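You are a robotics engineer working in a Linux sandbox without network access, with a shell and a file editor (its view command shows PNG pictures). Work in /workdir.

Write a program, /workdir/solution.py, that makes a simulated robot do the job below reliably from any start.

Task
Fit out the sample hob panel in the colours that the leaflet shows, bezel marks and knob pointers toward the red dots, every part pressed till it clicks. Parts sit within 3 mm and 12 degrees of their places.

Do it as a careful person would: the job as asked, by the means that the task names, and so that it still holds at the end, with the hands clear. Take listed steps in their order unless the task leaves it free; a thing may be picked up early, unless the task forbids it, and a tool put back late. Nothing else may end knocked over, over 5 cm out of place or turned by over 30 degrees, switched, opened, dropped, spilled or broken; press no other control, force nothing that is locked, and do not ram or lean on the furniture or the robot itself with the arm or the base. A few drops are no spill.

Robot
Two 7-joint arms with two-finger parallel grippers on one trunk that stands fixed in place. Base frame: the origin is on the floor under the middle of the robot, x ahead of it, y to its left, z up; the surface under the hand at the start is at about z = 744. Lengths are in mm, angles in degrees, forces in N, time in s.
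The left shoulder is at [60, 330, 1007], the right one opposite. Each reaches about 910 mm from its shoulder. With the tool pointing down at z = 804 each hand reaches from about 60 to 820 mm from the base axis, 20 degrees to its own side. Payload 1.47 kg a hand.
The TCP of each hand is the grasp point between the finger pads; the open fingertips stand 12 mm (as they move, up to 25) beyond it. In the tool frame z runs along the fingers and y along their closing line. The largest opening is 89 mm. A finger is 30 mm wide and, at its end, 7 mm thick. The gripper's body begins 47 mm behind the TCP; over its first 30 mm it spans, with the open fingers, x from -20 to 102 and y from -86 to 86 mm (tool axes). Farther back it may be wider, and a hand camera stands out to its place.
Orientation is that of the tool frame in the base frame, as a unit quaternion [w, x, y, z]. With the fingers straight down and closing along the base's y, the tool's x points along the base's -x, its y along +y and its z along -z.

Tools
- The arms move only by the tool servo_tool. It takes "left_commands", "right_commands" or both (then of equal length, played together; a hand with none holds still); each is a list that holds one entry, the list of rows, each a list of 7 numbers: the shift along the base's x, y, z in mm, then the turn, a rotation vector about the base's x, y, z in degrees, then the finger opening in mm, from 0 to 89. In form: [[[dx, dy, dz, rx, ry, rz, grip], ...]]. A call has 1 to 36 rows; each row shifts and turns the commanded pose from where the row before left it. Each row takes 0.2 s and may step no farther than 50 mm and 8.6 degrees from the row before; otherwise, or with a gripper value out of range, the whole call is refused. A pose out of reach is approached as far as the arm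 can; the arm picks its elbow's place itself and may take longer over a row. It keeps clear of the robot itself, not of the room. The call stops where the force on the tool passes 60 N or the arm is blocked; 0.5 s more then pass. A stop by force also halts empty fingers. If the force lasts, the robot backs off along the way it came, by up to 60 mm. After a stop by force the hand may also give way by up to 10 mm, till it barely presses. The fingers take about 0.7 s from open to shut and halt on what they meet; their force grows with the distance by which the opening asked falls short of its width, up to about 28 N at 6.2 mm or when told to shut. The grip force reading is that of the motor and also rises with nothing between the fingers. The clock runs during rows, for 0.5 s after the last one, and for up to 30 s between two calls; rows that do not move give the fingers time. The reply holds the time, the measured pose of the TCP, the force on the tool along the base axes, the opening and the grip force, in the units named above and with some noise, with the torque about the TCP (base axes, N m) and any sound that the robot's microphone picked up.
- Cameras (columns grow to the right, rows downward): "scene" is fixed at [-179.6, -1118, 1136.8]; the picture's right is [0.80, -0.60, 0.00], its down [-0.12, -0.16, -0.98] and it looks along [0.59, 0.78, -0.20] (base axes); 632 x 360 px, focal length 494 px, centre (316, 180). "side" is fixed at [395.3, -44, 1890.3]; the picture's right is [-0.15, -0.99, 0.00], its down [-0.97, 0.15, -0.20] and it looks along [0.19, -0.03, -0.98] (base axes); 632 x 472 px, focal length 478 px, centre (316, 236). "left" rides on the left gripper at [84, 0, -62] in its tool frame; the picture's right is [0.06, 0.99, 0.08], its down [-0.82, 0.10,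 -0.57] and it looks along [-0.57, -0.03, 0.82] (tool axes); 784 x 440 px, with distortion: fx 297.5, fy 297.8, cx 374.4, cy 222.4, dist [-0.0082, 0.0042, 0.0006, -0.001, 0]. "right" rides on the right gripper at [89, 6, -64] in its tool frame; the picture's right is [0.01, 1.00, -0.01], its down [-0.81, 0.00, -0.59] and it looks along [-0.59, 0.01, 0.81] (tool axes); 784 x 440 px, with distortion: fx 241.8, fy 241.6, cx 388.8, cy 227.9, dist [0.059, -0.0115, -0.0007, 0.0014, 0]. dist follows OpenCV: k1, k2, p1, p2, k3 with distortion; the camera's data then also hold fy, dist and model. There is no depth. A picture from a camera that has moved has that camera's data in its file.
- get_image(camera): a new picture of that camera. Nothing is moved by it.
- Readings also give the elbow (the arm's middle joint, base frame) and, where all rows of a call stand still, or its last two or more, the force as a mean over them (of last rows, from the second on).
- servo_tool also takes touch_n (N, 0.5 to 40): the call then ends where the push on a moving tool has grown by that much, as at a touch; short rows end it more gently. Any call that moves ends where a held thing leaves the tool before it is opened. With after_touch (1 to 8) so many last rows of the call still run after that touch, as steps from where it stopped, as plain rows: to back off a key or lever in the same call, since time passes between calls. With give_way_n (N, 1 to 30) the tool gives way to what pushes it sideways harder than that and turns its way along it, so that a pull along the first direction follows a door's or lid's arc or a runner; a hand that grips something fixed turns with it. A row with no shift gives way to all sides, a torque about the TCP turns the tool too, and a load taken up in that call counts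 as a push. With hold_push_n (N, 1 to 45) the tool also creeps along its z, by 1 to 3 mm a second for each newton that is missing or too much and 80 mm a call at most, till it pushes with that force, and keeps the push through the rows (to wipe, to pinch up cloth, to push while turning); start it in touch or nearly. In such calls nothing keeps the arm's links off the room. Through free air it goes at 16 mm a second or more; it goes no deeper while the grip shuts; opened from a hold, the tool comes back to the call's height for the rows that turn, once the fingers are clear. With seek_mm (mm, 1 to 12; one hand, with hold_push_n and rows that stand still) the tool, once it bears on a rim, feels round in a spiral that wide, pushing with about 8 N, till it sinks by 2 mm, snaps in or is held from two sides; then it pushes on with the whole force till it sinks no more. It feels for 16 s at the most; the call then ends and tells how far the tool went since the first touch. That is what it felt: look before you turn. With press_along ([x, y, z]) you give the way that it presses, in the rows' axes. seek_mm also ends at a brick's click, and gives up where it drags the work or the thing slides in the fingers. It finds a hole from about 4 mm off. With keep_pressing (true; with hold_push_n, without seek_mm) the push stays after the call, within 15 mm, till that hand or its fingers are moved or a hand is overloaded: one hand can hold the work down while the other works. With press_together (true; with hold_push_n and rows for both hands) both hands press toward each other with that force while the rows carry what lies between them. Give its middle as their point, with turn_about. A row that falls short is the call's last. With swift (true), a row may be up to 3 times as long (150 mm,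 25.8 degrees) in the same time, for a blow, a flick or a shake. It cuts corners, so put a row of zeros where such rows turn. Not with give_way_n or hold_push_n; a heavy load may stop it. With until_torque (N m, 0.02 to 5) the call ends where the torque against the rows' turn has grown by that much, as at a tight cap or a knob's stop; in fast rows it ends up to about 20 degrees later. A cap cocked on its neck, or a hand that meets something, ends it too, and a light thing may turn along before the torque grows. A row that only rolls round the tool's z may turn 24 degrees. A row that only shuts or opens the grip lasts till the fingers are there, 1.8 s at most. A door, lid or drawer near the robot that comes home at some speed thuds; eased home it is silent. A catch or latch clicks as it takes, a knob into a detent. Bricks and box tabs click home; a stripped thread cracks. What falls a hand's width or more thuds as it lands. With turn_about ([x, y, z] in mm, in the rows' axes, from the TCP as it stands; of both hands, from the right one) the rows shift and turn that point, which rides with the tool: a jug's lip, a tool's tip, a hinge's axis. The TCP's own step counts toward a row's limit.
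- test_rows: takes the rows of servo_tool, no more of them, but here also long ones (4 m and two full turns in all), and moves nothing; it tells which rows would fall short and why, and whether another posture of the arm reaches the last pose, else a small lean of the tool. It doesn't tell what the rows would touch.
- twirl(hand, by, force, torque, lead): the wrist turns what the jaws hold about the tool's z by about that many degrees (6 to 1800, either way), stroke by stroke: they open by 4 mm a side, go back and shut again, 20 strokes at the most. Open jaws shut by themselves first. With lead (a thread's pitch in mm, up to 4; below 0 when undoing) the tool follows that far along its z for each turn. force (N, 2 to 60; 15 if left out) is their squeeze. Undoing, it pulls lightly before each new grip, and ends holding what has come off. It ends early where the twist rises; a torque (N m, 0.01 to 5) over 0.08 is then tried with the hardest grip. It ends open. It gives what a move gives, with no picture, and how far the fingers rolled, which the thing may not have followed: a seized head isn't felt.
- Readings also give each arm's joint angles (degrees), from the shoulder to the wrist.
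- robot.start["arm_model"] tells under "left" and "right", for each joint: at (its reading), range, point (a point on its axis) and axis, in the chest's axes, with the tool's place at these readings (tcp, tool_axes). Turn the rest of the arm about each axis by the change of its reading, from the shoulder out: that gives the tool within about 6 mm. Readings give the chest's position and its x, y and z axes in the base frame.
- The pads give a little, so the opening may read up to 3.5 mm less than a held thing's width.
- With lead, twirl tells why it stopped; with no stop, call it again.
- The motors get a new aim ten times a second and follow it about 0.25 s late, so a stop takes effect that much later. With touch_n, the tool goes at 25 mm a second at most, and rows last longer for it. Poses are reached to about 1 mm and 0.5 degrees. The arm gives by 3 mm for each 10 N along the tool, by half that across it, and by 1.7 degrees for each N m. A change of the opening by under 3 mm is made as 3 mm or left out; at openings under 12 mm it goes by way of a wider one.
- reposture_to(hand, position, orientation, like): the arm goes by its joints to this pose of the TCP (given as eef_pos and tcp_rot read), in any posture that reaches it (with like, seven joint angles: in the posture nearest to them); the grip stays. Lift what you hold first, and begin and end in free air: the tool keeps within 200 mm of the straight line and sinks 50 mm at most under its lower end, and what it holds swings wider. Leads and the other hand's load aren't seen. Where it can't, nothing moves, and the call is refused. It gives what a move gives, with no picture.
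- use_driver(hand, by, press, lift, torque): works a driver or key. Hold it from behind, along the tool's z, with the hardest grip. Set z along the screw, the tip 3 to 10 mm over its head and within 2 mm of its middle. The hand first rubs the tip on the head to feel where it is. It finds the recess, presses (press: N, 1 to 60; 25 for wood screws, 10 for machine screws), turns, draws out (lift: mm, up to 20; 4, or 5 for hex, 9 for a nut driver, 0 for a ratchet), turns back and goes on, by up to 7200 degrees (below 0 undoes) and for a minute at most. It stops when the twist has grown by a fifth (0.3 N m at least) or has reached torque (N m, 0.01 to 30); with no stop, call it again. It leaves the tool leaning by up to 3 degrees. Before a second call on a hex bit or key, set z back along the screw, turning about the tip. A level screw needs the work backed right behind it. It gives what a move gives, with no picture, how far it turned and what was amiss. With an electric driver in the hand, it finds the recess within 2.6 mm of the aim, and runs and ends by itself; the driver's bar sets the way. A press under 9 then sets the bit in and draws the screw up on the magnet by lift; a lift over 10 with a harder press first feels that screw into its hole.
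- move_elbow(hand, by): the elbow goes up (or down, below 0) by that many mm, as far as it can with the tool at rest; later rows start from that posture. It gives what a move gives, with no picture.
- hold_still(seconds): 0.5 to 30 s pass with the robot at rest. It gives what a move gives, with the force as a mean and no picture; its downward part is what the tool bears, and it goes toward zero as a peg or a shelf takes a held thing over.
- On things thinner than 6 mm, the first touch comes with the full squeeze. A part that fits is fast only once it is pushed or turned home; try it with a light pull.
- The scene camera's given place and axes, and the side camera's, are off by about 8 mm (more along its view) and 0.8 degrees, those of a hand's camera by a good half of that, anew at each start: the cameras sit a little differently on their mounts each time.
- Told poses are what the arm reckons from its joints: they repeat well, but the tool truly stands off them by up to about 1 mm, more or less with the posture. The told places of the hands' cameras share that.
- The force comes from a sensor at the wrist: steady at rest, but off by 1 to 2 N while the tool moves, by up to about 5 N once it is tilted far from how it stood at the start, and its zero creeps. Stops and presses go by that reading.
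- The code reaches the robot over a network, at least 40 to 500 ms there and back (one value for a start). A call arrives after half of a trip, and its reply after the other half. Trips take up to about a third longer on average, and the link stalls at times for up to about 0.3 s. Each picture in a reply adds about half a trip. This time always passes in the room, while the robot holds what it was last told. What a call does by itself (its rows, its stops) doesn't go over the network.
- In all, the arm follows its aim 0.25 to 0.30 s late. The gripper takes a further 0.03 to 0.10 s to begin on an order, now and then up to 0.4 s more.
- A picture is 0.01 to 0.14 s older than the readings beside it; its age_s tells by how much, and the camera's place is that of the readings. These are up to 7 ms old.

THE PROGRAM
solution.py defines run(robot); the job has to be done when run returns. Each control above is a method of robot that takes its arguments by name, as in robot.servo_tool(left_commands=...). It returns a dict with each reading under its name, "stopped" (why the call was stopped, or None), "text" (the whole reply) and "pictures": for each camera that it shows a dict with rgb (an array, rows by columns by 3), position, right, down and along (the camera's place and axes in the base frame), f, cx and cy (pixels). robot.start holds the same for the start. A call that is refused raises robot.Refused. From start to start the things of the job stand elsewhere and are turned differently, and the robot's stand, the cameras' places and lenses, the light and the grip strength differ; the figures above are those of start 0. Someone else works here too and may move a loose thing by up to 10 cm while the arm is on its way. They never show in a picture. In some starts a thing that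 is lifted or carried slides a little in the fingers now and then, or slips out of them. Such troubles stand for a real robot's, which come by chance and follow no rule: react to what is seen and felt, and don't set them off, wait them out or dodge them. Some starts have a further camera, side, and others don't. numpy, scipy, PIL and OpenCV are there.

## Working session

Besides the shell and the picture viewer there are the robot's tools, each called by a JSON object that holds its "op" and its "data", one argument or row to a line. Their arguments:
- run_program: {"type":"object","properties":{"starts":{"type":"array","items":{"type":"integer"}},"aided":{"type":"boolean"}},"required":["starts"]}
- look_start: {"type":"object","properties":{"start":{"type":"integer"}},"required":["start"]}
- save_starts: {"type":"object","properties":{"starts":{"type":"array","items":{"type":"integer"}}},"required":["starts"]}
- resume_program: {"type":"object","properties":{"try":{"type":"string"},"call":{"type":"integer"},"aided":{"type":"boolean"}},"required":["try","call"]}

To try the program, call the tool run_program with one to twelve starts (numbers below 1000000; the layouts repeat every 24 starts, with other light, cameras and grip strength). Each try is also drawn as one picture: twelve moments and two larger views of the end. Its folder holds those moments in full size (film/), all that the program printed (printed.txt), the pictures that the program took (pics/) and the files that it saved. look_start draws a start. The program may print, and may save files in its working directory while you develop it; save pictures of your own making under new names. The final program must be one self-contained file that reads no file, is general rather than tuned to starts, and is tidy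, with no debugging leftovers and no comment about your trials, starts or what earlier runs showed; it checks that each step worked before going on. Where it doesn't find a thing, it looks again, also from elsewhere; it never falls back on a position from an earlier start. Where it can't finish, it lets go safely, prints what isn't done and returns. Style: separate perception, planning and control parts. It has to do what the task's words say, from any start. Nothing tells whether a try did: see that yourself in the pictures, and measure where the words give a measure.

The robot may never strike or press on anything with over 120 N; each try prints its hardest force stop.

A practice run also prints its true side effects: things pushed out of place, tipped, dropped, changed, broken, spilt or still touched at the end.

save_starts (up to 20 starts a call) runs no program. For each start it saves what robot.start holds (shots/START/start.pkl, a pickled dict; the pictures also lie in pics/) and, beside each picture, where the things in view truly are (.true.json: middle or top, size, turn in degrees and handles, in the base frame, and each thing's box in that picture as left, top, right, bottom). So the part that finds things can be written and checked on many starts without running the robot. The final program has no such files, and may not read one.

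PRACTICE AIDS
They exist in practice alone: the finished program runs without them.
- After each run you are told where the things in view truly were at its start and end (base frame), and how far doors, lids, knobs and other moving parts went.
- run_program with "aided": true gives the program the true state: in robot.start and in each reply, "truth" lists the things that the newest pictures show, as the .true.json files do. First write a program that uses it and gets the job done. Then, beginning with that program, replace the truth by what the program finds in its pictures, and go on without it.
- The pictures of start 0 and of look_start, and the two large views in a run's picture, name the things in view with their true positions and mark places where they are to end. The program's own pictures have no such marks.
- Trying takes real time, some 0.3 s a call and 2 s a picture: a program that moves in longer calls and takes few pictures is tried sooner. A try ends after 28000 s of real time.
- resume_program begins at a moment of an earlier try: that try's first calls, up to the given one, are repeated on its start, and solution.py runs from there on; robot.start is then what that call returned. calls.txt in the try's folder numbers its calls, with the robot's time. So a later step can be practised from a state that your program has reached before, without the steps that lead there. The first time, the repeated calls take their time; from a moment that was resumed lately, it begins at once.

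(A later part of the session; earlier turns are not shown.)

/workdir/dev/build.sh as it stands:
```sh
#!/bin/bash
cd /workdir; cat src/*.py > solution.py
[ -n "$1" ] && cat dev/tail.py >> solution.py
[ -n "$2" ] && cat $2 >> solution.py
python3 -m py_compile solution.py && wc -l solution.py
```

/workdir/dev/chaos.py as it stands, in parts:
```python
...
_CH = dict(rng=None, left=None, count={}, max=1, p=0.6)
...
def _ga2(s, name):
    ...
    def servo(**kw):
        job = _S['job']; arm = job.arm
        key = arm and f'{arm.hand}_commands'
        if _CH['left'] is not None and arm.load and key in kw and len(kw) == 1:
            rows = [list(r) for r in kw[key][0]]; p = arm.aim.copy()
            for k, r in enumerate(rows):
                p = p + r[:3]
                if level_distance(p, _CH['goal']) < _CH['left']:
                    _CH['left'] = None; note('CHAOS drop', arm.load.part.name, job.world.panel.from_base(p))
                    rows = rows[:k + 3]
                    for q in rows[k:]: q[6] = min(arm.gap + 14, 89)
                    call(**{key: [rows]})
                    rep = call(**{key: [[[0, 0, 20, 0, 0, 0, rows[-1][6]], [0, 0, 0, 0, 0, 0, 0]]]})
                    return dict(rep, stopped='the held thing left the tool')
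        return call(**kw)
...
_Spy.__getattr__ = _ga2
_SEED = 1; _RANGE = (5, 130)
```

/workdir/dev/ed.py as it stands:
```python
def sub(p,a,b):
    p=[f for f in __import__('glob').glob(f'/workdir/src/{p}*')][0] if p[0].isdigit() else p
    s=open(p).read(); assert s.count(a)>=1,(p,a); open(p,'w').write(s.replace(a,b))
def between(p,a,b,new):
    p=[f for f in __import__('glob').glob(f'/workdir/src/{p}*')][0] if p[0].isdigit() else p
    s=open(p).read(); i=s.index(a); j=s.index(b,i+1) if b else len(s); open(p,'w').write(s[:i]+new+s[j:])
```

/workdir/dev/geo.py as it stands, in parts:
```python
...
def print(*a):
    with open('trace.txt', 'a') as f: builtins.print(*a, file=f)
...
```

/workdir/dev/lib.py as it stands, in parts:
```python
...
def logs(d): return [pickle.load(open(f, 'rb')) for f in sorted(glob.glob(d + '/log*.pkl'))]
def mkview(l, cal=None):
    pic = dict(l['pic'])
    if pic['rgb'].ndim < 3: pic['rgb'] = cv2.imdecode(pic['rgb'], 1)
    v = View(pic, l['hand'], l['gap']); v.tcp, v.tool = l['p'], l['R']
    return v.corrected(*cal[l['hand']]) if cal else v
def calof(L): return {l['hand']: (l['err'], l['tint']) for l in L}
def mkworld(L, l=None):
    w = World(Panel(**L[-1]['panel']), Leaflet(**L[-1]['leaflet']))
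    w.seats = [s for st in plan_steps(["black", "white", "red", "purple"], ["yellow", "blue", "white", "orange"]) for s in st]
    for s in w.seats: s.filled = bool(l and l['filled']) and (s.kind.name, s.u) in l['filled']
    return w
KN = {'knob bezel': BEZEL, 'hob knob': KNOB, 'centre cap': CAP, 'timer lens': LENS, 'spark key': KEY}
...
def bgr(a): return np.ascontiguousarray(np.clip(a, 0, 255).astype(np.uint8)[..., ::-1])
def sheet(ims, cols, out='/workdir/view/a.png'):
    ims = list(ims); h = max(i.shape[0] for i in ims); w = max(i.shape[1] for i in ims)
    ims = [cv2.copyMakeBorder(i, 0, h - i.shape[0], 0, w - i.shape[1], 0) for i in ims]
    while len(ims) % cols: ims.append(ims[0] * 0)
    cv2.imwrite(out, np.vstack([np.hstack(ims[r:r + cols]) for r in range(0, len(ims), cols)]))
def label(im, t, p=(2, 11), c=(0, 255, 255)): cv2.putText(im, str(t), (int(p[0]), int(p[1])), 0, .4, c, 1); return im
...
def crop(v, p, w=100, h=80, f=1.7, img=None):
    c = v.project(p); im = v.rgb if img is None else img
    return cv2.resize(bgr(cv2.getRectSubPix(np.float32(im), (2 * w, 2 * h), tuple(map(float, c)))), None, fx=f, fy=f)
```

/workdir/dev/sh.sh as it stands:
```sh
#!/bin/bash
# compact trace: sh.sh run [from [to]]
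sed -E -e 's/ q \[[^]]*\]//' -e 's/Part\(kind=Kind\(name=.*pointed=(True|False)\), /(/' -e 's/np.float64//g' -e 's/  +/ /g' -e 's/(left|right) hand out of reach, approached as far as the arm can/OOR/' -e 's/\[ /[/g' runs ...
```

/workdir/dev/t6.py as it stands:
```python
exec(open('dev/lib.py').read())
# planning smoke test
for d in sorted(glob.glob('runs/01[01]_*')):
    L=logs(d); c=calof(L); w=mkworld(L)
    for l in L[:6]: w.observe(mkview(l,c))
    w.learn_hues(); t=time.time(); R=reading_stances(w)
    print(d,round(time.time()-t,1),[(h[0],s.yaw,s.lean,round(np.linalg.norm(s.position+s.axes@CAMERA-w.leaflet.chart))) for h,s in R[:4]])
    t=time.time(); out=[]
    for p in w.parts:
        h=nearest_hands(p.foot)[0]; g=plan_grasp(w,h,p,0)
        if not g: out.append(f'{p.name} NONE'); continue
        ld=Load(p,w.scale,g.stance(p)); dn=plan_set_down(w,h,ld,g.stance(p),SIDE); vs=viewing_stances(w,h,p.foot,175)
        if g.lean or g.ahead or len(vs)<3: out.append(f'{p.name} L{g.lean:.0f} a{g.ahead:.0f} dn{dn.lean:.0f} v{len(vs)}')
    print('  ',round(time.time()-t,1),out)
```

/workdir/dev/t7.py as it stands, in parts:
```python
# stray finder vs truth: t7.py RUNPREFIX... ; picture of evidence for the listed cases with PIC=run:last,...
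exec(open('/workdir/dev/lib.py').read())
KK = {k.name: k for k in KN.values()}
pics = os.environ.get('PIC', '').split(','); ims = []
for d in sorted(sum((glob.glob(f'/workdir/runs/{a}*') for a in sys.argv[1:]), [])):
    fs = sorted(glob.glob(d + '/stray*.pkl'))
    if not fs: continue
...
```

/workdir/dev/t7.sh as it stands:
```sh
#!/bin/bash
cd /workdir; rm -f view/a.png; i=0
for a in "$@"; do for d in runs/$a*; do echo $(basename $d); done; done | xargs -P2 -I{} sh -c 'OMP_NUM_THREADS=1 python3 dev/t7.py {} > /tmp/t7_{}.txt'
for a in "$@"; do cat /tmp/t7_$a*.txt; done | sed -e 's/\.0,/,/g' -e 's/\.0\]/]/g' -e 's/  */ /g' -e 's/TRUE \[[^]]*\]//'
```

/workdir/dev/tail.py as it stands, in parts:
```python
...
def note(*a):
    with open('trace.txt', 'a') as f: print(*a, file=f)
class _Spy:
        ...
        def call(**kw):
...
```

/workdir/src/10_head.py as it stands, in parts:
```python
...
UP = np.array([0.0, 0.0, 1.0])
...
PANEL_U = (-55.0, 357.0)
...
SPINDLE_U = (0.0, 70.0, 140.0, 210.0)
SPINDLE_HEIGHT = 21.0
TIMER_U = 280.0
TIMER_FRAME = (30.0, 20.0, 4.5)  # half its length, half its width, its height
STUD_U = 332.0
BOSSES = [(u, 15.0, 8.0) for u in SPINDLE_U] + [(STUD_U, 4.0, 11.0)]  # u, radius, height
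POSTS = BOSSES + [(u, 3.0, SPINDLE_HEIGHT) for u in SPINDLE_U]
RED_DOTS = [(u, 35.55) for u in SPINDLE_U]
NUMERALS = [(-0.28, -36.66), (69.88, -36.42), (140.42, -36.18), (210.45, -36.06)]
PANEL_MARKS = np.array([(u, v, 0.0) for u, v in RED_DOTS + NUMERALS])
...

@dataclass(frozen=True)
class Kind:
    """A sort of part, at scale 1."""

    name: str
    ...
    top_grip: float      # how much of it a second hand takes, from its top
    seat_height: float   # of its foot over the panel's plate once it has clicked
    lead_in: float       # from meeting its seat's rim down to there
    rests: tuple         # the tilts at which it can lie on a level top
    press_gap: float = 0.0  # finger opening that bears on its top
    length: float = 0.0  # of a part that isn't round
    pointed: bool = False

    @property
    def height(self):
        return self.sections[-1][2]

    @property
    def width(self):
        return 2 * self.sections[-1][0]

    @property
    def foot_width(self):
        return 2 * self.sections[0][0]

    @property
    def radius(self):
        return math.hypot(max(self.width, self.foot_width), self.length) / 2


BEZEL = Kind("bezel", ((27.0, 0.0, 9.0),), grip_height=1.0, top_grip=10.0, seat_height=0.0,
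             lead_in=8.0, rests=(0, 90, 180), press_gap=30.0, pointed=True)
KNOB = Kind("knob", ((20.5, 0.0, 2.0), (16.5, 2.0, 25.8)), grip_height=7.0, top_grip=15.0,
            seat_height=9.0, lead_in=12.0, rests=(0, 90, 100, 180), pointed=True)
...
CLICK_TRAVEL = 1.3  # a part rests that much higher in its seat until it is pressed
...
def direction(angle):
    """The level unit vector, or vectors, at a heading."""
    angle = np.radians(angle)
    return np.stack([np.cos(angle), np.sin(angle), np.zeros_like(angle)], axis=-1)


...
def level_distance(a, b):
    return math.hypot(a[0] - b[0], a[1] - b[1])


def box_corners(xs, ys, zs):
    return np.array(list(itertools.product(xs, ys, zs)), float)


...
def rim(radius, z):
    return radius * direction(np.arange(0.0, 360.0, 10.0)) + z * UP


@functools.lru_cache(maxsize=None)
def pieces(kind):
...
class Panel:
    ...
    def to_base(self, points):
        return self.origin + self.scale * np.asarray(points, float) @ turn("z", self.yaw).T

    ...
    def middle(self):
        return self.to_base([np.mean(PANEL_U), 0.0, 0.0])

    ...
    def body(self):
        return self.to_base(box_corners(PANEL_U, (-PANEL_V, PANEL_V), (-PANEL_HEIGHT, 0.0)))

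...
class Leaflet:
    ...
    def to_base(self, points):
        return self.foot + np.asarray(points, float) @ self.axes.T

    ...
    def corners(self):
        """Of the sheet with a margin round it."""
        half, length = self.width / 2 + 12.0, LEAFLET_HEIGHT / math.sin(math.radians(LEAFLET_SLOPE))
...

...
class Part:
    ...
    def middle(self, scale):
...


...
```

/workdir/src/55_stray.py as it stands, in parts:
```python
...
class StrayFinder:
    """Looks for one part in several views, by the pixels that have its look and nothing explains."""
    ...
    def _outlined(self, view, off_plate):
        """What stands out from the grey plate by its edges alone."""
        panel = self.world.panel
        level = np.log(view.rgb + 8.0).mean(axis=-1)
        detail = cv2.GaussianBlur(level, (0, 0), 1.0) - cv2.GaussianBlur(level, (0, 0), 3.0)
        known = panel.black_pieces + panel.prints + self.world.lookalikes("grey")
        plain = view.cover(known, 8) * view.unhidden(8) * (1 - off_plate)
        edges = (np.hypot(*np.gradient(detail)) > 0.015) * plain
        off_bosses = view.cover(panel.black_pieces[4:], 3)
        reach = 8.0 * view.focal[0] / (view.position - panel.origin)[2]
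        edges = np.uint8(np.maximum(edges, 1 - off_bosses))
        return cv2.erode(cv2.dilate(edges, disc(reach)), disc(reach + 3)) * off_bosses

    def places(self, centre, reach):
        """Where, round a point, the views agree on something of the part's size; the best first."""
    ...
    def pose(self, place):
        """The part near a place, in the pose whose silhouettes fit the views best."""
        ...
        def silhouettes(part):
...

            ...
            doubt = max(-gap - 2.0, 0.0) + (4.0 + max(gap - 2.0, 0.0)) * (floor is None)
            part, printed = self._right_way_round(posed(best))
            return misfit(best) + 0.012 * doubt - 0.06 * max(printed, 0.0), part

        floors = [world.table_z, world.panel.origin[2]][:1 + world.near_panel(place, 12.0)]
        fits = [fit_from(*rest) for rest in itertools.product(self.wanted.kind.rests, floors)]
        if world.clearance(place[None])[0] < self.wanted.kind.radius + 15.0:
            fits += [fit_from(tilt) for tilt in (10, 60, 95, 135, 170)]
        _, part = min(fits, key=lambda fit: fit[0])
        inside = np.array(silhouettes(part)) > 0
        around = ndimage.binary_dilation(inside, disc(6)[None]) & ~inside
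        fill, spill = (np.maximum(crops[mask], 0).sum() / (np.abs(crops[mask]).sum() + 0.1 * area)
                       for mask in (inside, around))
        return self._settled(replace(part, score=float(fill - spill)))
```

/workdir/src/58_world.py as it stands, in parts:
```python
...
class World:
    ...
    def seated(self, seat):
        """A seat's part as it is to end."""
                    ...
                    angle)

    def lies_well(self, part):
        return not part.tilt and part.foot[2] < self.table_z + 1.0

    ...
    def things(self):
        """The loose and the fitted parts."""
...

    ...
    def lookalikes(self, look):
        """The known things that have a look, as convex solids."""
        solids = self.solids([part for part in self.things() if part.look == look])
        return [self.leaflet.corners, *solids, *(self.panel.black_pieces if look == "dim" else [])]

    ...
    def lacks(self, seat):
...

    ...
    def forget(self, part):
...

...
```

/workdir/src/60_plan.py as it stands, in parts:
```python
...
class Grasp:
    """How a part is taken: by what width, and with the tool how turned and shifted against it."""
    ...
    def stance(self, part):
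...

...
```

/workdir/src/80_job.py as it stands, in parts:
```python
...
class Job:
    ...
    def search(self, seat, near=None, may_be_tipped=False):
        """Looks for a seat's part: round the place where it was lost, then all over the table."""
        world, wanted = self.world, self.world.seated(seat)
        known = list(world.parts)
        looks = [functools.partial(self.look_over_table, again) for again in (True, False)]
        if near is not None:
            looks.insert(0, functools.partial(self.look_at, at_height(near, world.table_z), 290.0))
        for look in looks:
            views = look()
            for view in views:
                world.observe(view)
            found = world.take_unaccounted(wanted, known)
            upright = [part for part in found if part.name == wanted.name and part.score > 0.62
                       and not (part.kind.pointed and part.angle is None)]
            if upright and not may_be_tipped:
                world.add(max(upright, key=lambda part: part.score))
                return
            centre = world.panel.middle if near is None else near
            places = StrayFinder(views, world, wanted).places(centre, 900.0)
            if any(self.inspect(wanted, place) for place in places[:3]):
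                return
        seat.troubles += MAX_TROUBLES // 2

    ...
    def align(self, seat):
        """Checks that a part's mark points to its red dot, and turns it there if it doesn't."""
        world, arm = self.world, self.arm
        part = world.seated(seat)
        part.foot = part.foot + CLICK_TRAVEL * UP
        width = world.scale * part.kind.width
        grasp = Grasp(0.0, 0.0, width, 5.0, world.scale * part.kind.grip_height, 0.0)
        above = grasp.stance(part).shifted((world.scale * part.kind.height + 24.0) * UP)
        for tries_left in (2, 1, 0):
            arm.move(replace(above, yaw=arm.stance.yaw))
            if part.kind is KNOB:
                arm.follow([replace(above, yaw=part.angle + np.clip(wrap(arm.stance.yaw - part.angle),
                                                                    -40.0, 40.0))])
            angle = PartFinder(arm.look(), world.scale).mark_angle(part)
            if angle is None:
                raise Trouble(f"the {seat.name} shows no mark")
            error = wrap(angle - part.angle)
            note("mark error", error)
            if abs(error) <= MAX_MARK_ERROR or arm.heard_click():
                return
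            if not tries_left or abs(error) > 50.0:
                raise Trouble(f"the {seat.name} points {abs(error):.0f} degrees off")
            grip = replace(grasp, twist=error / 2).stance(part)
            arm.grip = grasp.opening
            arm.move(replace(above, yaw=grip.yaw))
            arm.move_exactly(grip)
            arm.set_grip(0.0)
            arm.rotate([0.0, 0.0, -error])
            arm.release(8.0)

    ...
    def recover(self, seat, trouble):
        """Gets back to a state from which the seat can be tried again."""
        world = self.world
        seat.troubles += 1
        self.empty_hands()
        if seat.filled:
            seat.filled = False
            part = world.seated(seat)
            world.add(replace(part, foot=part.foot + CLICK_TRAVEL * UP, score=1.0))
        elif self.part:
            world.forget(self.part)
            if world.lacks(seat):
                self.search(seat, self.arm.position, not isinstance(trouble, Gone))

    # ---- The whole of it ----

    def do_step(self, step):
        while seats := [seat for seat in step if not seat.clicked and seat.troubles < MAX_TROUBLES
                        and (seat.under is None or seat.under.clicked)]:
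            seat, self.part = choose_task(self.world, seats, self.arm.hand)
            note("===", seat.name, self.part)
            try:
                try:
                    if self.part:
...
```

View /workdir/view/a.png

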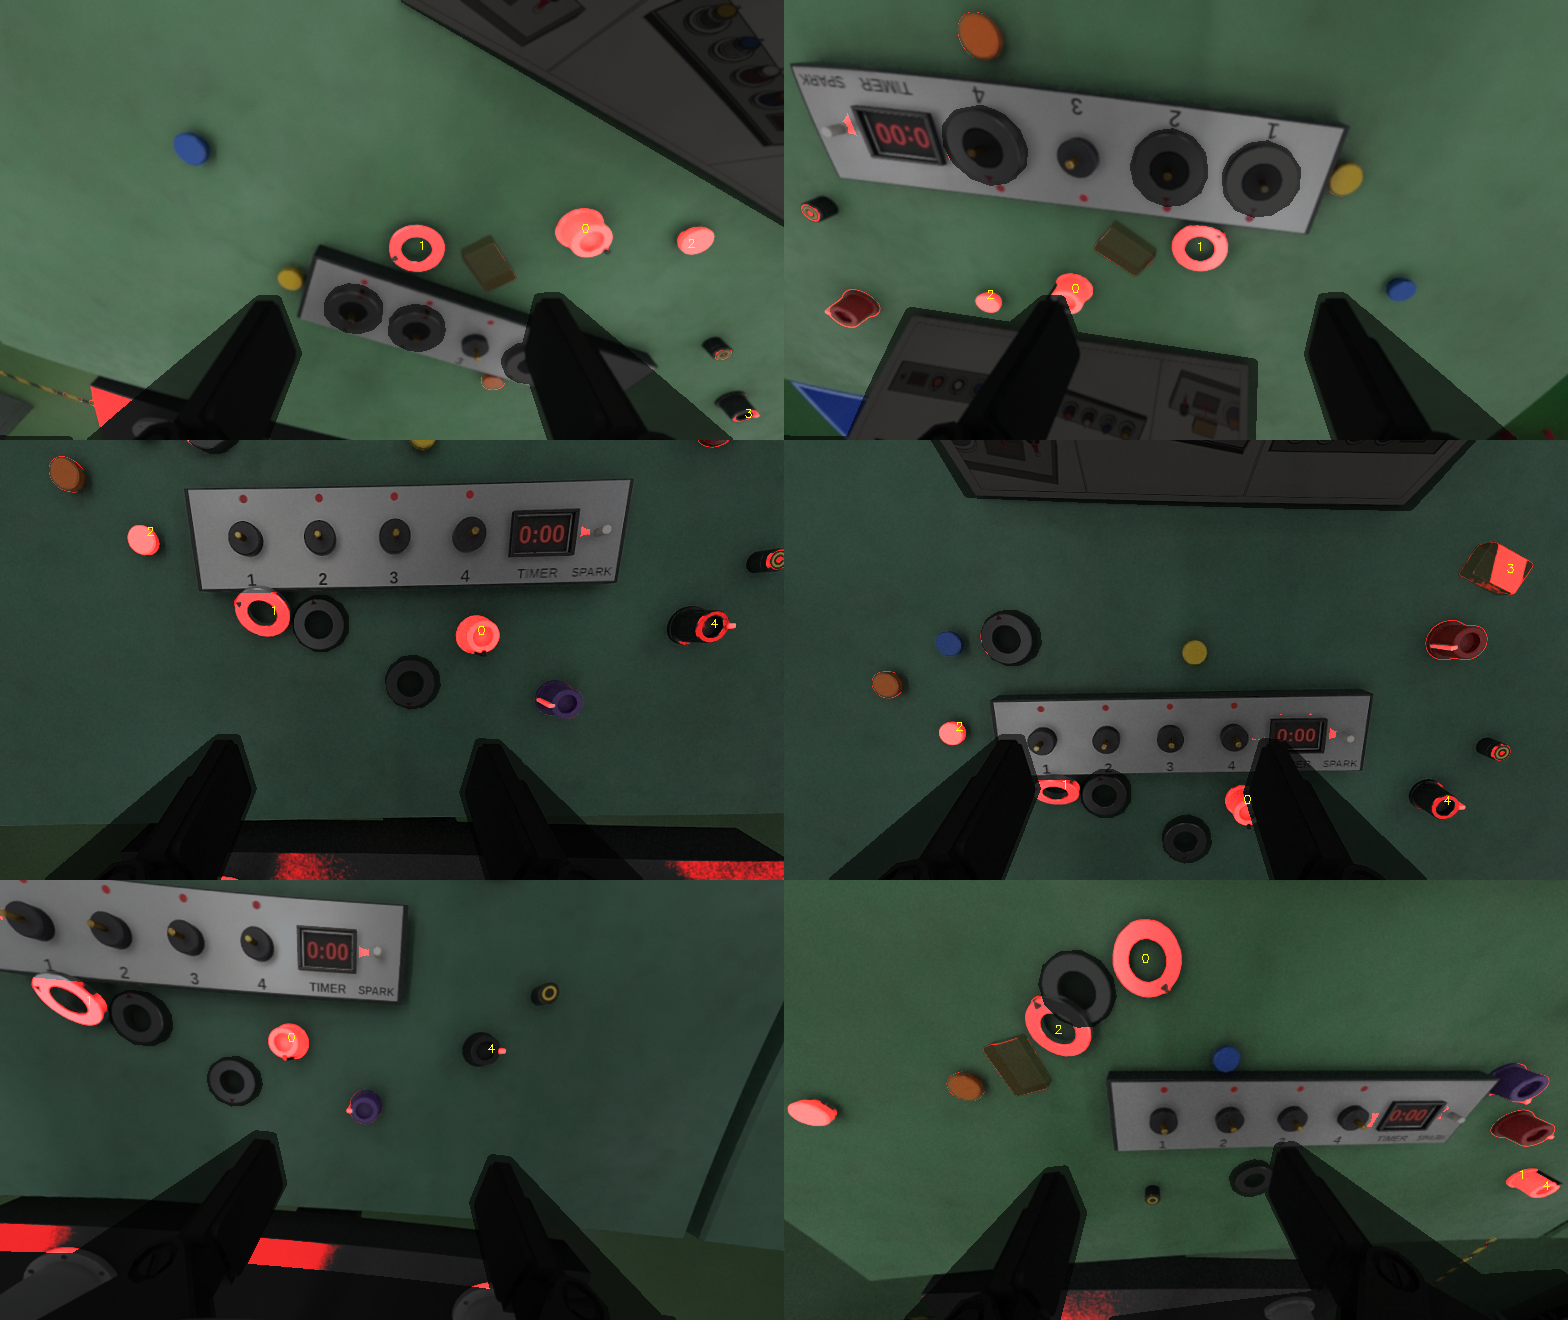

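```bash
cd /workdir && cat > /tmp/e.py <<'E'
exec(open('/workdir/dev/ed.py').read())
sub('58', '''        """The known things that have a look, as convex solids."""
        solids = self.solids([part for part in self.things() if part.look == look])
''', '''        """The known things that may have a look, as convex solids; any part can glare."""
        solids = self.solids([part for part in self.things() if part.look == look
                              or (look in ("grey", "ivory") and part in self.parts)])
''')
E
python3 /tmp/e.py; cat > dev/t8.py <<'E'
# stray finder on fitted parts that are pretended unknown
exec(open('/workdir/dev/lib.py').read())
KK = {k.name: k for k in KN.values()}; ims=[]
for d in sorted(sum((glob.glob(f'/workdir/runs/{a}*') for a in sys.argv[1:]), [])):
    L = logs(d); cal = calof(L); run = os.path.basename(d).replace('_start', '_'); ok = 0
    for f in sorted(glob.glob(d + '/stray*.pkl')):
        s = pickle.load(open(f, 'rb')); ls = L[s['first'] - 1:s['last']]
        if len(ls) != 3: continue
        w = mkworld(L, ls[-1]); w.parts = [Part(**dict(p, kind=KK[p['kind']])) for p in s['parts']]
        views = [mkview(l, cal) for l in ls]; mid = np.mean([v.tcp for v in views], axis=0)
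        close = views[0].position[2] - w.table_z < 215
        for seat in w.seats:
            t = w.seated(seat)
            if not seat.filled or any(o.filled and o.under is seat for o in w.seats) or level_distance(t.foot, mid) > (100 if close else 110): continue
            if t.look == Part(KK[s['kind']], 0, s['colour']).look: continue
            seat.filled = False; F = StrayFinder(views, w, t)
            if close:
                pl = F.places(t.foot, 50.0); p = pl and F.pose(pl[0])
                if not p or np.abs(p.foot - t.foot).max() > 2.5 or p.tilt > 8 or p.score < .5:
                    print(run, s['last'], seat.name, round(level_distance(t.foot, mid)), *(((p.foot - t.foot).round(1), 'tilt', round(p.tilt), 'score', round(p.score, 2)) if p else ()))
                    c = t.middle(w.scale); ims += [crop(v, c, 80, 70, 1.4) for v in views] + [crop(v, c, 80, 70, 1.4, np.dstack([128 + 120 * e] * 3)) for v, e in zip(views, F.evidence)]
                else: ok += 1
            else:
                pl = F.places(mid, 900.0)
                if not pl or level_distance(pl[0], t.foot) > 20: print(run, s['last'], seat.name, 'far', [round(level_distance(x, t.foot)) for x in pl[:5]])
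                else: ok += 1
            seat.filled = True
    print(run, 'ok', ok)
if ims: sheet(ims[:42], 6, '/workdir/view/%s.png' % os.environ.get('OUT', 'a'))
E
rm -f view/a.png; (OMP_NUM_THREADS=1 OUT=b python3 dev/t8.py 013_start10 013_start5 > /tmp/o1.txt & OMP_NUM_THREADS=1 OUT=c python3 dev/t8.py 013_start8 013_start9 > /tmp/o2.txt; wait); cat /tmp/o1.txt /tmp/o2.txt; dev/t7.sh 012 013
```

```text
013_10 45 bezel at place 3 96 [ 0.3 -0.5  0. ] tilt 0 score 0.47
013_10 98 white cap at place 3 37 [0.2 0.1 6.5] tilt 180 score 0.63
013_10 104 white cap at place 3 40 [0.3 0.3 7. ] tilt 180 score 0.64
013_10 111 white cap at place 3 44 [0.1 0.5 7. ] tilt 180 score 0.63
013_10 117 white cap at place 3 40 [0.3 0.2 6.7] tilt 180 score 0.63
013_10 133 spark key far [86, 114, 177, 2, 211]
013_10 ok 32
013_5 105 black knob at place 1 far [55, 5, 34, 202, 169]
013_5 108 black knob at place 1 68 [-4.1  1.8 -9.1] tilt 180 score 0.31
013_5 139 spark key far [117, 224, 1, 182, 176]
013_5 ok 15
013_8 180 spark key far [79, 2, 214, 424, 380]
013_8 183 spark key 84 [-1.5  7.2  0. ] tilt 0 score 0.43
013_8 ok 1
013_9 73 bezel at place 1 far [28]
013_9 113 spark key far [94, 121, 1, 184, 130]
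013_9 ok 6
013_5:28 bezel  yaw -26.0 tilt 4 uvw [-107, -5, -7] | POSE 0.6s
013_8:31 bezel  yaw 81.0 tilt 0 uvw [-72, 121, -18] | POSE err [218.1 -0.8 51. ] ang -63 tilt 122 score 0.19 2.4s
013_8:34 bezel  yaw 81.0 tilt 0 uvw [-72, 121, -18] | POSE err [0.2 0. 0.5] ang -168 tilt 180 score 0.64 2.4s
013_8:37 bezel far 3 dist [39, 6, 230] 3
013_8:40 bezel  yaw 81.0 tilt 0 uvw [-73, 122, -18] | POSE err [223.5 0.3 51.8] ang -64 tilt 116 score 0.2 2.5s
013_8:43 bezel  yaw 81.0 tilt 0 uvw [-73, 122, -18] | POSE err [-0.2 -0.6 0.5] ang 179 tilt 180 score 0.54 1.0s
013_8:47 bezel far 3 dist [93, 7, 242, 204] 4
013_8:50 bezel  yaw 135.0 tilt 0 uvw [-16, 145, -18] | POSE err [158.1 64.9 81.2] ang -77 tilt 101 score 0.22 2.5s
013_8:57 bezel far 3 dist [38, 6] 2
013_8:60 bezel  yaw 81.0 tilt 0 uvw [-73, 122, -18] | POSE err [-0.3 0.1 0.5] ang 177 tilt 180 score 0.53 2.4s
013_8:66 bezel far 3 dist [41, 6, 226] 3
013_8:183 timer lens  yaw 81.0 tilt 0 uvw [297, -71, -15] | POSE err [2.5 0.5 0.7] ang 82 tilt 0 score 0.68 1.8s
013_9:34 bezel  yaw -30.0 tilt 26 uvw [5, -68, -7] | POSE err [ 1.4 -0.6 -0.2] ang -175 tilt 23 score 0.59 2.4s
013_9:37 bezel  yaw -30.0 tilt 26 uvw [5, -68, -7] | POSE err [ -31.2 -262.9 36.3] ang -90 tilt 90 score 0.0 2.8s
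013_9:40 bezel  yaw -30.0 tilt 26 uvw [5, -68, -7] | POSE 0.6s
013_9:51 bezel  yaw -30.0 tilt 26 uvw [5, -68, -7] | POSE err [ 1.7 -0.4 -0.1] ang -175 tilt 23 score 0.59 2.4s
013_9:76 black knob  yaw -128.0 tilt 177 uvw [-10, -166, -10] | POSE err [ 0.6 -0.9 1. ] ang -174 tilt 180 score 0.59 0.8s
013_9:113 timer lens far 3 dist [None, None, None, None] 4
013_9:116 timer lens TRUE | POSE err None ang 25 tilt 0 score 0.64 0.6s
013_9:119 timer lens  yaw -144.0 tilt 180 uvw [335, 117, -16] | POSE err [ 1.7 -0.6 1.3] ang 38 tilt 0 score 0.66 0.6s
```

```bash
cd /workdir && cat > /tmp/e.py <<'E'
exec(open('/workdir/dev/ed.py').read())
sub('55', '''        _, part = min(fits, key=lambda fit: fit[0])
''', '''        for part in world.loosely_seated(self.wanted):
            if level_distance(part.foot, place) < 25.0:
                fits.append((-(crops * silhouettes(part)).sum() / area - 0.04, part))
        _, part = min(fits, key=lambda fit: fit[0])
''')
sub('58', '''    def lies_well(''', '''    def loosely_seated(self, part):
        """The part as it would rest in each of the empty seats for its kind."""
        homes = [self.seated(seat) for seat in self.seats if seat.kind is part.kind and not seat.filled]
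        return [replace(home, foot=home.foot + CLICK_TRAVEL * UP, colour=part.colour) for home in homes]

    def lies_well(''')
between('10', '    @property\n    def prints', '\n\n@dataclass\nclass Leaflet', '''    @property
    def details(self):
        """Its dots, its numerals, its words and the key's stud, each by its corners."""
        marks = box_corners((-4.5, 4.5), (-5.5, 5.5), (0.0,)) + PANEL_MARKS[:, None]
        words = box_corners((TIMER_U - 26.0, PANEL_U[1]), (-43.0, -29.0), (0.0,))
        return [self.to_base(corners) for corners in (*marks, words, post_points(*STUD))]

    @property
    def bosses(self):
        return [self.to_base(post_points(*boss)) for boss in BOSSES]

    @property
    def black_pieces(self):
        """Its walls, its timer and its bosses, each by its corners."""
        edges = self.body.reshape(4, 2, 3)
        walls = [np.vstack(edges[[a, b]]) for a, b in ((0, 1), (1, 3), (3, 2), (2, 0))]
        timer = box_corners((-1.0, 1.0), (-1.0, 1.0), (0.0, 1.0)) * TIMER_FRAME + [TIMER_U, 0.0, 0.0]
        return [*walls, self.to_base(timer), *self.bosses]
''')
between('10', 'STUD_U = ', 'RED_DOTS', '''STUD_U = 332.0
STUD = (STUD_U, 4.0, 11.0)  # a post: its u, its radius and its height
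BOSSES = [(u, 15.0, 8.0) for u in SPINDLE_U]
POSTS = [STUD, *BOSSES, *((u, 3.0, SPINDLE_HEIGHT) for u in SPINDLE_U)]
''')
sub('10', '''@functools.lru_cache''', '''def post_points(u, radius, height):
    return np.vstack([rim(radius, 0.0), rim(radius, height)])[::3] + [u, 0.0, 0.0]


@functools.lru_cache''')
sub('55', 'panel.prints', 'panel.details')
sub('55', 'panel.black_pieces[4:]', 'panel.bosses')
sub('80', 'places[:3]', 'places[:4]')
between('80', '''        if seat.filled:
            seat.filled = False''', '\n    # ---- The whole of it', '''        seat.filled = False
        if self.part:
            world.forget(self.part)
            if world.lacks(seat):
                self.search(seat, self.arm.position, not isinstance(trouble, Gone))
''')
between('80', '        grasp = Grasp(0.0, 0.0, width', '        above = grasp', '''        grasp = Grasp(0.0, 0.0, width, 4.0, world.scale * part.kind.grip_height, 0.0)
''')
sub('80', '''            grip = replace(grasp, twist=error / 2).stance(part)
''', '''            twist = error / 2 if part.kind is KNOB else arm.stance.yaw - part.angle
            grip = replace(grasp, twist=twist).stance(part)
''')
s = open('dev/chaos.py').read()
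s = s.replace("""                if level_distance(p, _CH['goal']) < _CH['left']:
""", """                if _CH['left'] < 0 and level_distance(arm.position, _CH['goal']) < 14:
                    off = _CH['left'] * direction(_CH['rng'].uniform(0, 360)); _CH['left'] = None; note('CHAOS still drop', arm.load.part.name, off)
                    call(**{key: [[[off[0], off[1], 0, 0, 0, 0, 0], [0] * 7, [0] * 6 + [min(arm.gap + 16, 89)]]]})
                    rep = call(**{key: [[[0, 0, 20, 0, 0, 0, min(arm.gap + 16, 89)], [0, 0, 0, 0, 0, 0, 0]]]})
                    return dict(rep, stopped='the held thing left the tool')
                if level_distance(p, _CH['goal']) < _CH['left']:
""").replace("_SEED = 1; _RANGE = (5, 130)", "_SEED = 2; _RANGE = (-25, 0)").replace("p=0.6", "p=0.55")
open('dev/chaos.py','w').write(s)
E
python3 /tmp/e.py; dev/build.sh dev dev/chaos.py && OUT=b python3 dev/t8.py 013_start10 013_start8 && python3 dev/t6.py 012_start3 | tail -5 | cut -c1-200
```

```text
2365 solution.py
013_10 45 bezel at place 3 96 [ 0.3 -0.5  0. ] tilt 0 score 0.47
013_10 ok 37
013_8 180 spark key far [79, 2, 214, 424, 380]
013_8 183 spark key 84 [-0.7  2.6  0. ] tilt 0 score 0.39
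013_8 ok 1
   1.7 ['white cap L25 a-6 dn25 v3', 'blue cap L25 a0 dn25 v3']
runs/011_start4 0.1 [('l', 0, 50, 150), ('l', 0, 50, 175), ('l', 15, 50, 210), ('r', 15, 50, 210)]
   2.1 ['bezel L15 a0 dn15 v3', 'white cap L15 a0 dn15 v3', 'orange cap L15 a0 dn15 v3']
runs/011_start5 0.2 [('r', 0, 50, 150), ('l', -15, 50, 150), ('r', 0, 50, 175), ('l', -15, 50, 175)]
   2.0 ['yellow cap L0 a-6 dn0 v3', 'red knob L25 a0 dn25 v3', 'white knob L15 a0 dn15 v3', 'white cap L15 a0 dn15 v3']
```

{"op": "run_program", "data": {
  "starts": [11,12,13,14],
  "aided": true
}}

```text
start 11: the program ran to its end; ended at 1993 s after 1142 calls; force stops 0; side effects: hob cap2 on the floor; picture: runs/014_start11/film.png
truly, at the start (base frame, mm): knob bezel middle [674.0, 396.0, 745.0], turned 133.0 degrees; knob bezel middle [542.0, 588.0, 745.0], turned -96.0 degrees; knob bezel middle [469.0, 240.0, 745.0], turned -162.0 degrees; knob bezel middle [661.0, 484.0, 745.0], turned -23.0 degrees; hob knob middle [455.0, -4.0, 754.0], turned 70.0 degrees; hob knob middle [737.0, -31.0, 754.0], turned 141.0 degrees; hob knob middle [477.0, -160.0, 754.0], turned 78.0 degrees; hob knob middle [728.0, -109.0, 754.0], turned -125.0 degrees; centre cap middle [551.0, 388.0, 747.0], turned 158.0 degrees; centre cap middle [705.0, 199.0, 747.0], turned 13.0 degrees; centre cap middle [546.0, -106.0, 747.0], turned -149.0 degrees; centre cap middle [713.0, 97.0, 747.0], turned 27.0 degrees; timer lens middle [835.0, 11.0, 748.0], turned -72.0 degrees; spark key middle [830.0, 493.0, 749.0], turned -82.0 degrees
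truly, at the end (base frame, mm): knob bezel middle [614.0, 300.0, 768.0], turned -85.0 degrees; knob bezel middle [626.0, 158.0, 768.0], turned -84.0 degrees; knob bezel middle [632.0, 86.0, 768.0], turned -87.0 degrees; knob bezel middle [620.0, 229.0, 768.0], turned -84.0 degrees; hob knob middle [614.0, 300.0, 786.0], turned -88.0 degrees; hob knob middle [620.0, 229.0, 786.0], turned -84.0 degrees; hob knob middle [626.0, 158.0, 786.0], turned -85.0 degrees; hob knob middle [632.0, 86.0, 786.0], turned -85.0 degrees; centre cap middle [614.0, 300.0, 798.0], turned -146.0 degrees; centre cap middle [620.0, 229.0, 798.0], turned 3.0 degrees; centre cap middle [2914.0, 5351.0, 14.0], turned -125.0 degrees; centre cap middle [632.0, 86.0, 798.0], turned 1.0 degrees; timer lens middle [639.0, 15.0, 771.0], turned 95.0 degrees; spark key middle [643.0, -38.0, 772.0], turned -148.0 degrees; crank gear middle [763.0, -865.0, 767.0], turned -15.0 degrees
Trying again: the bezel has slipped out of the fingers.
Trying again: the bezel has slipped out of the fingers.
Trying again: the black knob has slipped out of the fingers.
Trying again: the white knob has slipped out of the fingers.
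Trying again: the white cap has slipped out of the fingers.
Trying again: the white cap at place 3 stands -2.6 mm proud.
Trying again: the fingers closed to 8.1 mm on the white cap.
Trying again: the orange cap has slipped out of the fingers.
Trying again: the fingers closed to 6.9 mm on the orange cap.
Trying again: the fingers closed to 8.1 mm on the white cap.
Trying again: the fingers closed to 8.1 mm on the white cap.
Trying again: the fingers closed to 8.1 mm on the white cap.
Trying again: the timer lens has slipped out of the fingers.
Trying again: the timer lens does not click.
Trying again: the timer lens does not click.
Trying again: the timer lens does not click.
Trying again: the timer lens does not click.
Not done: white cap at place 3, timer lens.
panel (array([614.1, 300.7, 762.4]), np.float64(-85.1), np.float64(1.028))

start 12: the program ran to its end; ended at 1814 s after 993 calls; force stops 0; side effects: none; picture: runs/014_start12/film.png
truly, at the start (base frame, mm): knob bezel middle [832.0, 289.0, 751.0], turned -36.0 degrees; knob bezel middle [414.0, 2.0, 751.0], turned 153.0 degrees; knob bezel middle [592.0, 308.0, 751.0], turned 92.0 degrees; knob bezel middle [687.0, -136.0, 751.0], turned 162.0 degrees; hob knob middle [614.0, -350.0, 759.0], turned -88.0 degrees; hob knob middle [653.0, -257.0, 759.0], turned 105.0 degrees; hob knob middle [531.0, -373.0, 759.0], turned 32.0 degrees; hob knob middle [736.0, -15.0, 759.0], turned 7.0 degrees; centre cap middle [677.0, 135.0, 752.0], turned -142.0 degrees; centre cap middle [480.0, -197.0, 752.0], turned 172.0 degrees; centre cap middle [721.0, 63.0, 752.0], turned -20.0 degrees; centre cap middle [742.0, -368.0, 752.0], turned 8.0 degrees; timer lens middle [659.0, 245.0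, 754.0], turned -28.0 degrees; spark key middle [798.0, 161.0, 755.0], turned 100.0 degrees
truly, at the end (base frame, mm): knob bezel middle [572.0, 42.0, 772.0], turned -90.0 degrees; knob bezel middle [573.0, -24.0, 772.0], turned -88.0 degrees; knob bezel middle [570.0, 109.0, 772.0], turned -89.0 degrees; knob bezel middle [687.0, -97.0, 751.0], turned -89.0 degrees; hob knob middle [570.0, 109.0, 789.0], turned -89.0 degrees; hob knob middle [572.0, 42.0, 789.0], turned -90.0 degrees; hob knob middle [573.0, -24.0, 789.0], turned -90.0 degrees; hob knob middle [736.0, -15.0, 759.0], turned 7.0 degrees; centre cap middle [570.0, 109.0, 800.0], turned -146.0 degrees; centre cap middle [572.0, 42.0, 800.0], turned 4.0 degrees; centre cap middle [573.0, -24.0, 800.0], turned -34.0 degrees; centre cap middle [742.0, -368.0, 752.0], turned 8.0 degrees; timer lens middle [576.0, -156.0, 775.0], turned -89.0 degrees; spark key middle [576.0, -205.0, 777.0], turned -172.0 degrees
Trying again: the bezel has slipped out of the fingers.
While recovering: the left hand does not reach [800. 103. 841.].
Trying again: the bezel is not between the fingers.
Trying again: the left hand does not reach [803. 103. 841.].
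Trying again: the left hand does not reach [803. 105. 841.].
Trying again: the left hand does not reach [650. 130. 990.].
Trying again: the black knob has slipped out of the fingers.
Trying again: the white knob has slipped out of the fingers.
Trying again: the red knob has slipped out of the fingers.
Trying again: the blue cap has slipped out of the fingers.
Trying again: the blue cap is not between the fingers.
Trying again: the blue cap is not between the fingers.
Trying again: the blue cap is not between the fingers.
Trying again: the timer lens has slipped out of the fingers.
Not done: bezel at place 4, purple knob at place 4, orange cap at place 4.
panel (array([570.2, 109.1, 766.1]), np.float64(-89.1), np.float64(0.95))

start 13: the program ran to its end; ended at 1643 s after 897 calls; force stops 0; side effects: none; picture: runs/014_start13/film.png
truly, at the start (base frame, mm): knob bezel middle [491.0, 30.0, 735.0], turned 98.0 degrees; knob bezel middle [415.0, 206.0, 735.0], turned -103.0 degrees; knob bezel middle [701.0, 226.0, 735.0], turned -23.0 degrees; knob bezel middle [662.0, 318.0, 735.0], turned 26.0 degrees; hob knob middle [467.0, -339.0, 743.0], turned -51.0 degrees; hob knob middle [657.0, -194.0, 743.0], turned -74.0 degrees; hob knob middle [518.0, -467.0, 743.0], turned 119.0 degrees; hob knob middle [456.0, -219.0, 743.0], turned -157.0 degrees; centre cap middle [682.0, -29.0, 736.0], turned -90.0 degrees; centre cap middle [434.0, 311.0, 736.0], turned -85.0 degrees; centre cap middle [632.0, -24.0, 736.0], turned 140.0 degrees; centre cap middle [692.0, 148.0, 736.0], turned 149.0 degrees; timer lens middle [672.0, -425.0, 737.0], turned 25.0 degrees; spark key middle [631.0, -295.0, 738.0], turned -57.0 degrees
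truly, at the end (base frame, mm): knob bezel middle [567.0, -39.0, 756.0], turned -92.0 degrees; knob bezel middle [568.0, 29.0, 756.0], turned -91.0 degrees; knob bezel middle [569.0, 97.0, 756.0], turned -94.0 degrees; knob bezel middle [569.0, 165.0, 756.0], turned -91.0 degrees; hob knob middle [569.0, 165.0, 774.0], turned -92.0 degrees; hob knob middle [569.0, 97.0, 774.0], turned -90.0 degrees; hob knob middle [568.0, 29.0, 774.0], turned -89.0 degrees; hob knob middle [567.0, -39.0, 774.0], turned -89.0 degrees; centre cap middle [569.0, 165.0, 785.0], turned -66.0 degrees; centre cap middle [468.0, 107.0, 736.0], turned -68.0 degrees; centre cap middle [568.0, 29.0, 785.0], turned 129.0 degrees; centre cap middle [567.0, -39.0, 785.0], turned 93.0 degrees; timer lens middle [566.0, -107.0, 759.0], turned 89.0 degrees; spark key middle [566.0, -157.0, 760.0], turned 18.0 degrees
Trying again: the bezel has slipped out of the fingers.
Trying again: the bezel has slipped out of the fingers.
Trying again: the white knob has slipped out of the fingers.
Trying again: the black knob has slipped out of the fingers.
Trying again: the blue cap has slipped out of the fingers.
Trying again: the fingers closed to 8.4 mm on the blue cap.
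Trying again: the orange cap has slipped out of the fingers.
Trying again: the yellow cap has slipped out of the fingers.
Trying again: the fingers closed to 22.5 mm on the blue cap.
Trying again: the fingers closed to 15.9 mm on the blue cap.
Trying again: the yellow cap has slipped out of the fingers.
Trying again: the fingers closed to 13.5 mm on the blue cap.
Not done: blue cap at place 2.
panel (array([569.8, 165.5, 752.2]), np.float64(-90.6), np.float64(0.97))

start 14: the program ran to its end; ended at 1134 s after 670 calls; force stops 0; side effects: none; picture: runs/014_start14/film.png
truly, at the start (base frame, mm): knob bezel middle [482.0, -80.0, 750.0], turned 146.0 degrees; knob bezel middle [431.0, -198.0, 750.0], turned 159.0 degrees; knob bezel middle [714.0, -193.0, 750.0], turned -104.0 degrees; knob bezel middle [823.0, -14.0, 750.0], turned 45.0 degrees; hob knob middle [612.0, -714.0, 759.0], turned 79.0 degrees; hob knob middle [565.0, -464.0, 759.0], turned -67.0 degrees; hob knob middle [535.0, -290.0, 759.0], turned -89.0 degrees; hob knob middle [781.0, -114.0, 759.0], turned 159.0 degrees; centre cap middle [755.0, 63.0, 752.0], turned -164.0 degrees; centre cap middle [779.0, -332.0, 752.0], turned -52.0 degrees; centre cap middle [405.0, -556.0, 752.0], turned 141.0 degrees; centre cap middle [732.0, -420.0, 752.0], turned 25.0 degrees; timer lens middle [731.0, -493.0, 753.0], turned 173.0 degrees; spark key middle [677.0, -502.0, 754.0], turned -152.0 degrees
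truly, at the end (base frame, mm): knob bezel middle [640.0, -168.0, 772.0], turned -103.0 degrees; knob bezel middle [609.0, -302.0, 772.0], turned -102.0 degrees; knob bezel middle [624.0, -235.0, 772.0], turned -101.0 degrees; knob bezel middle [655.0, -102.0, 772.0], turned -104.0 degrees; hob knob middle [655.0, -102.0, 789.0], turned -101.0 degrees; hob knob middle [640.0, -168.0, 789.0], turned -102.0 degrees; hob knob middle [624.0, -235.0, 789.0], turned -103.0 degrees; hob knob middle [609.0, -302.0, 789.0], turned -103.0 degrees; centre cap middle [655.0, -102.0, 801.0], turned -150.0 degrees; centre cap middle [640.0, -168.0, 801.0], turned -67.0 degrees; centre cap middle [624.0, -235.0, 801.0], turned -174.0 degrees; centre cap middle [609.0, -302.0, 801.0], turned 28.0 degrees; timer lens middle [594.0, -369.0, 775.0], turned -103.0 degrees; spark key middle [582.0, -418.0, 777.0], turned -90.0 degrees
Trying again: the fingers met something by the white knob.
Trying again: the fingers met something by the white knob.
Trying again: the white knob has slipped out of the fingers.
Trying again: the red knob has slipped out of the fingers.
Trying again: the blue cap has slipped out of the fingers.
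Trying again: the white cap has slipped out of the fingers.
All parts have clicked home.
panel (array([ 654.6, -101.5,  768.3]), np.float64(-102.8), np.float64(0.976))
```

```bash
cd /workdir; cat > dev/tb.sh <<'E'
#!/bin/bash
cd /workdir; n=$(awk -v pat="$2" -v k=${5:-1} '/^#/{n=substr($1,2)+0} $0 ~ pat {if (++c==k) {print n; exit}}' runs/$1*/trace.txt); W=${W:-190} dev/sh.sh $1 $((n-$3)) $((n+$4)) | sed -E -e 's/([0-9]\.[0-9][0-9])[0-9]+/\1/g' -e "s/, hue=[^,)]*//" -e 's/foot=array//' -e 's/ t [0-9.]+ p/ /'
E
chmod +x dev/tb.sh; dev/tb.sh 014_start14 "TROUBLE" 4 0; dev/tb.sh 014_start14 "TROUBLE" 4 0 2; echo; grep -B7 -m1 "TROUBLE2" runs/014_start12/trace.txt | cut -c1-250; grep -B3  "TROUBLE the left hand does not reach .650" runs/014_start12/trace.txt | cut -c1-250
```

```text
#177 r  [559.2 -483.1 823.2] F [-0.2 -0.1 0.7] g 58.1 
#178 look 31 approach hob knob [19.9, -0.8, 64.2] rel -48 yaw -67.0 tilt 0
#179 r  [566.3 -462.3 823.2] F [0.1 0. 0.5] g 48.0 
#180 r  [565.5 -463.4 800.5] F [0.1 0.3 0.6] g 48.0 
#181 r  [565.1 -463.6 787.6] F [-0.3 0.1 0.5] g 48.0 touch_n=5.0 TOUCH
TROUBLE the fingers met something by the white knob
#198 r  [558.1 -483.8 822.8] F [-0.4 -0.7 0. ] g 58.1 
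#199 look 38 approach hob knob [20.0, -0.0, 63.9] rel -48 yaw -67.0 tilt 0
#200 r  [566. -463.7 822.8] F [-0.3 -0.2 0.2] g 48.0 
#201 r  [564.8 -463.1 800.4] F [0.2 0.2 0.2] g 48.0 
#202 r  [565.7 -463.1 788.7] F [-0.3 0.5 1. ] g 48.0 touch_n=5.0 TOUCH
TROUBLE the fingers met something by the white knob

#143 l  t 254.9 p [849.5 151.2 831.2] F [ 0.1 -0.1 -0.2] g 88.8 q [  5  58  12  71  30  10 -51] 
#144 look 41 tour ('knob bezel', [577.0, -83.0, 778.0], 15) spark key [-88.6, 18.2, 18.3] rel -140 yaw 100.0 tilt 0
#145 l  t 256.4 p [848.7 149.1 841.5] F [-0.1  0.2  0.3] g 88.8 q [  6  57  12  71  30  11 -50] 
#146 l  t 258.0 p [663.5 191.  842.3] F [ 0.2 -0.3 -0.8] g 88.8 q [-32  38  52 125  34 -17 -66] 
#147 l  t 260.0 p [652.2 146.4 841.6] F [-0.6 -0.3  0.3] g 88.8 q [  7  48  38  98  83 -54 -64] 
#148 l  t 261.7 p [752.9 115.2 841.3] F [ 0.  -0.3 -0.2] g 88.8 q [  20   76   41   32   96  -59 -107]  left hand out of reach, approached as far as the arm can: row 3 (row 3: the arm is stretched; short by 10.0 mm and 0.0 degrees)
#149 l  t 262.7 p [753.1 115.3 841.4] F [-0.3 -0.3 -0.5] g 88.8 q [  20   76   41   34   95  -58 -106]  left hand out of reach, approached as far as the arm can: row 1 (row 1: the arm is stretched; short by 24.0 mm and 0.0 degrees)
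TROUBLE2 the left hand does not reach [800. 103. 841.]
#323 look 78 tour ('knob bezel', [577.0, -83.0, 778.0], 15) knob bezel [56.7, 21.5, 253.4] rel 1 yaw -89.0 tilt 0
#324 l  t 581.0 p [636.8 130.8 989.2] F [-0.6 -0.2  0. ] g 88.8 q [-156  -54  174   32  176  -76 -158]  left hand out of reach, approached as far as the arm can: row 5 (row 5: joint 3, 5 at its end (1 is at the shoulder); short by 13.0 mm and 1.0 deg
#325 l  t 581.8 p [638.5 130.6 989.7] F [-0.1 -0.1  0.5] g 88.8 q [-156  -56  174   27  176  -78 -158]  left hand out of reach, approached as far as the arm can: row 1 (row 1: joint 3, 5 at its end (1 is at the shoulder); short by 11.0 mm and 1.0 deg
TROUBLE the left hand does not reach [650. 130. 990.]
```

```bash
cd /workdir && cat > dev/show.py <<'E'
exec(open('/workdir/dev/lib.py').read())
ims=[]
for a in sys.argv[1:]:
    run, ns = a.split(':'); d = '/workdir/runs/' + run.replace('_', '_start')
    for n in ns.split(','): ims.append(label(bgr(mkview(pickle.load(open(d + '/log%03d.pkl' % int(n), 'rb'))).rgb)[20:400, 130:650], run + ':' + n))
sheet(ims, 3)
E
python3 dev/show.py 014_14:31,35,37; grep -E "^#(180|181|202) " runs/014_start14/trace.txt | cut -c1-150
```

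```text
#180 r  t 298.7 p [ 565.5 -463.4  800.5] F [0.1 0.3 0.6] g 48.0 q [ 16  28 -33 115  21  44 -95] 
#181 r  t 300.7 p [ 565.1 -463.6  787.6] F [-0.3  0.1  0.5] g 48.0 q [ 15  29 -32 115  22  42 -96] touch_n=5.0  TOUCH
#202 r  t 341.8 p [ 565.7 -463.1  788.7] F [-0.3  0.5  1. ] g 48.0 q [-37  27  23 115 -15  41 -68] touch_n=5.0  TOUCH
```

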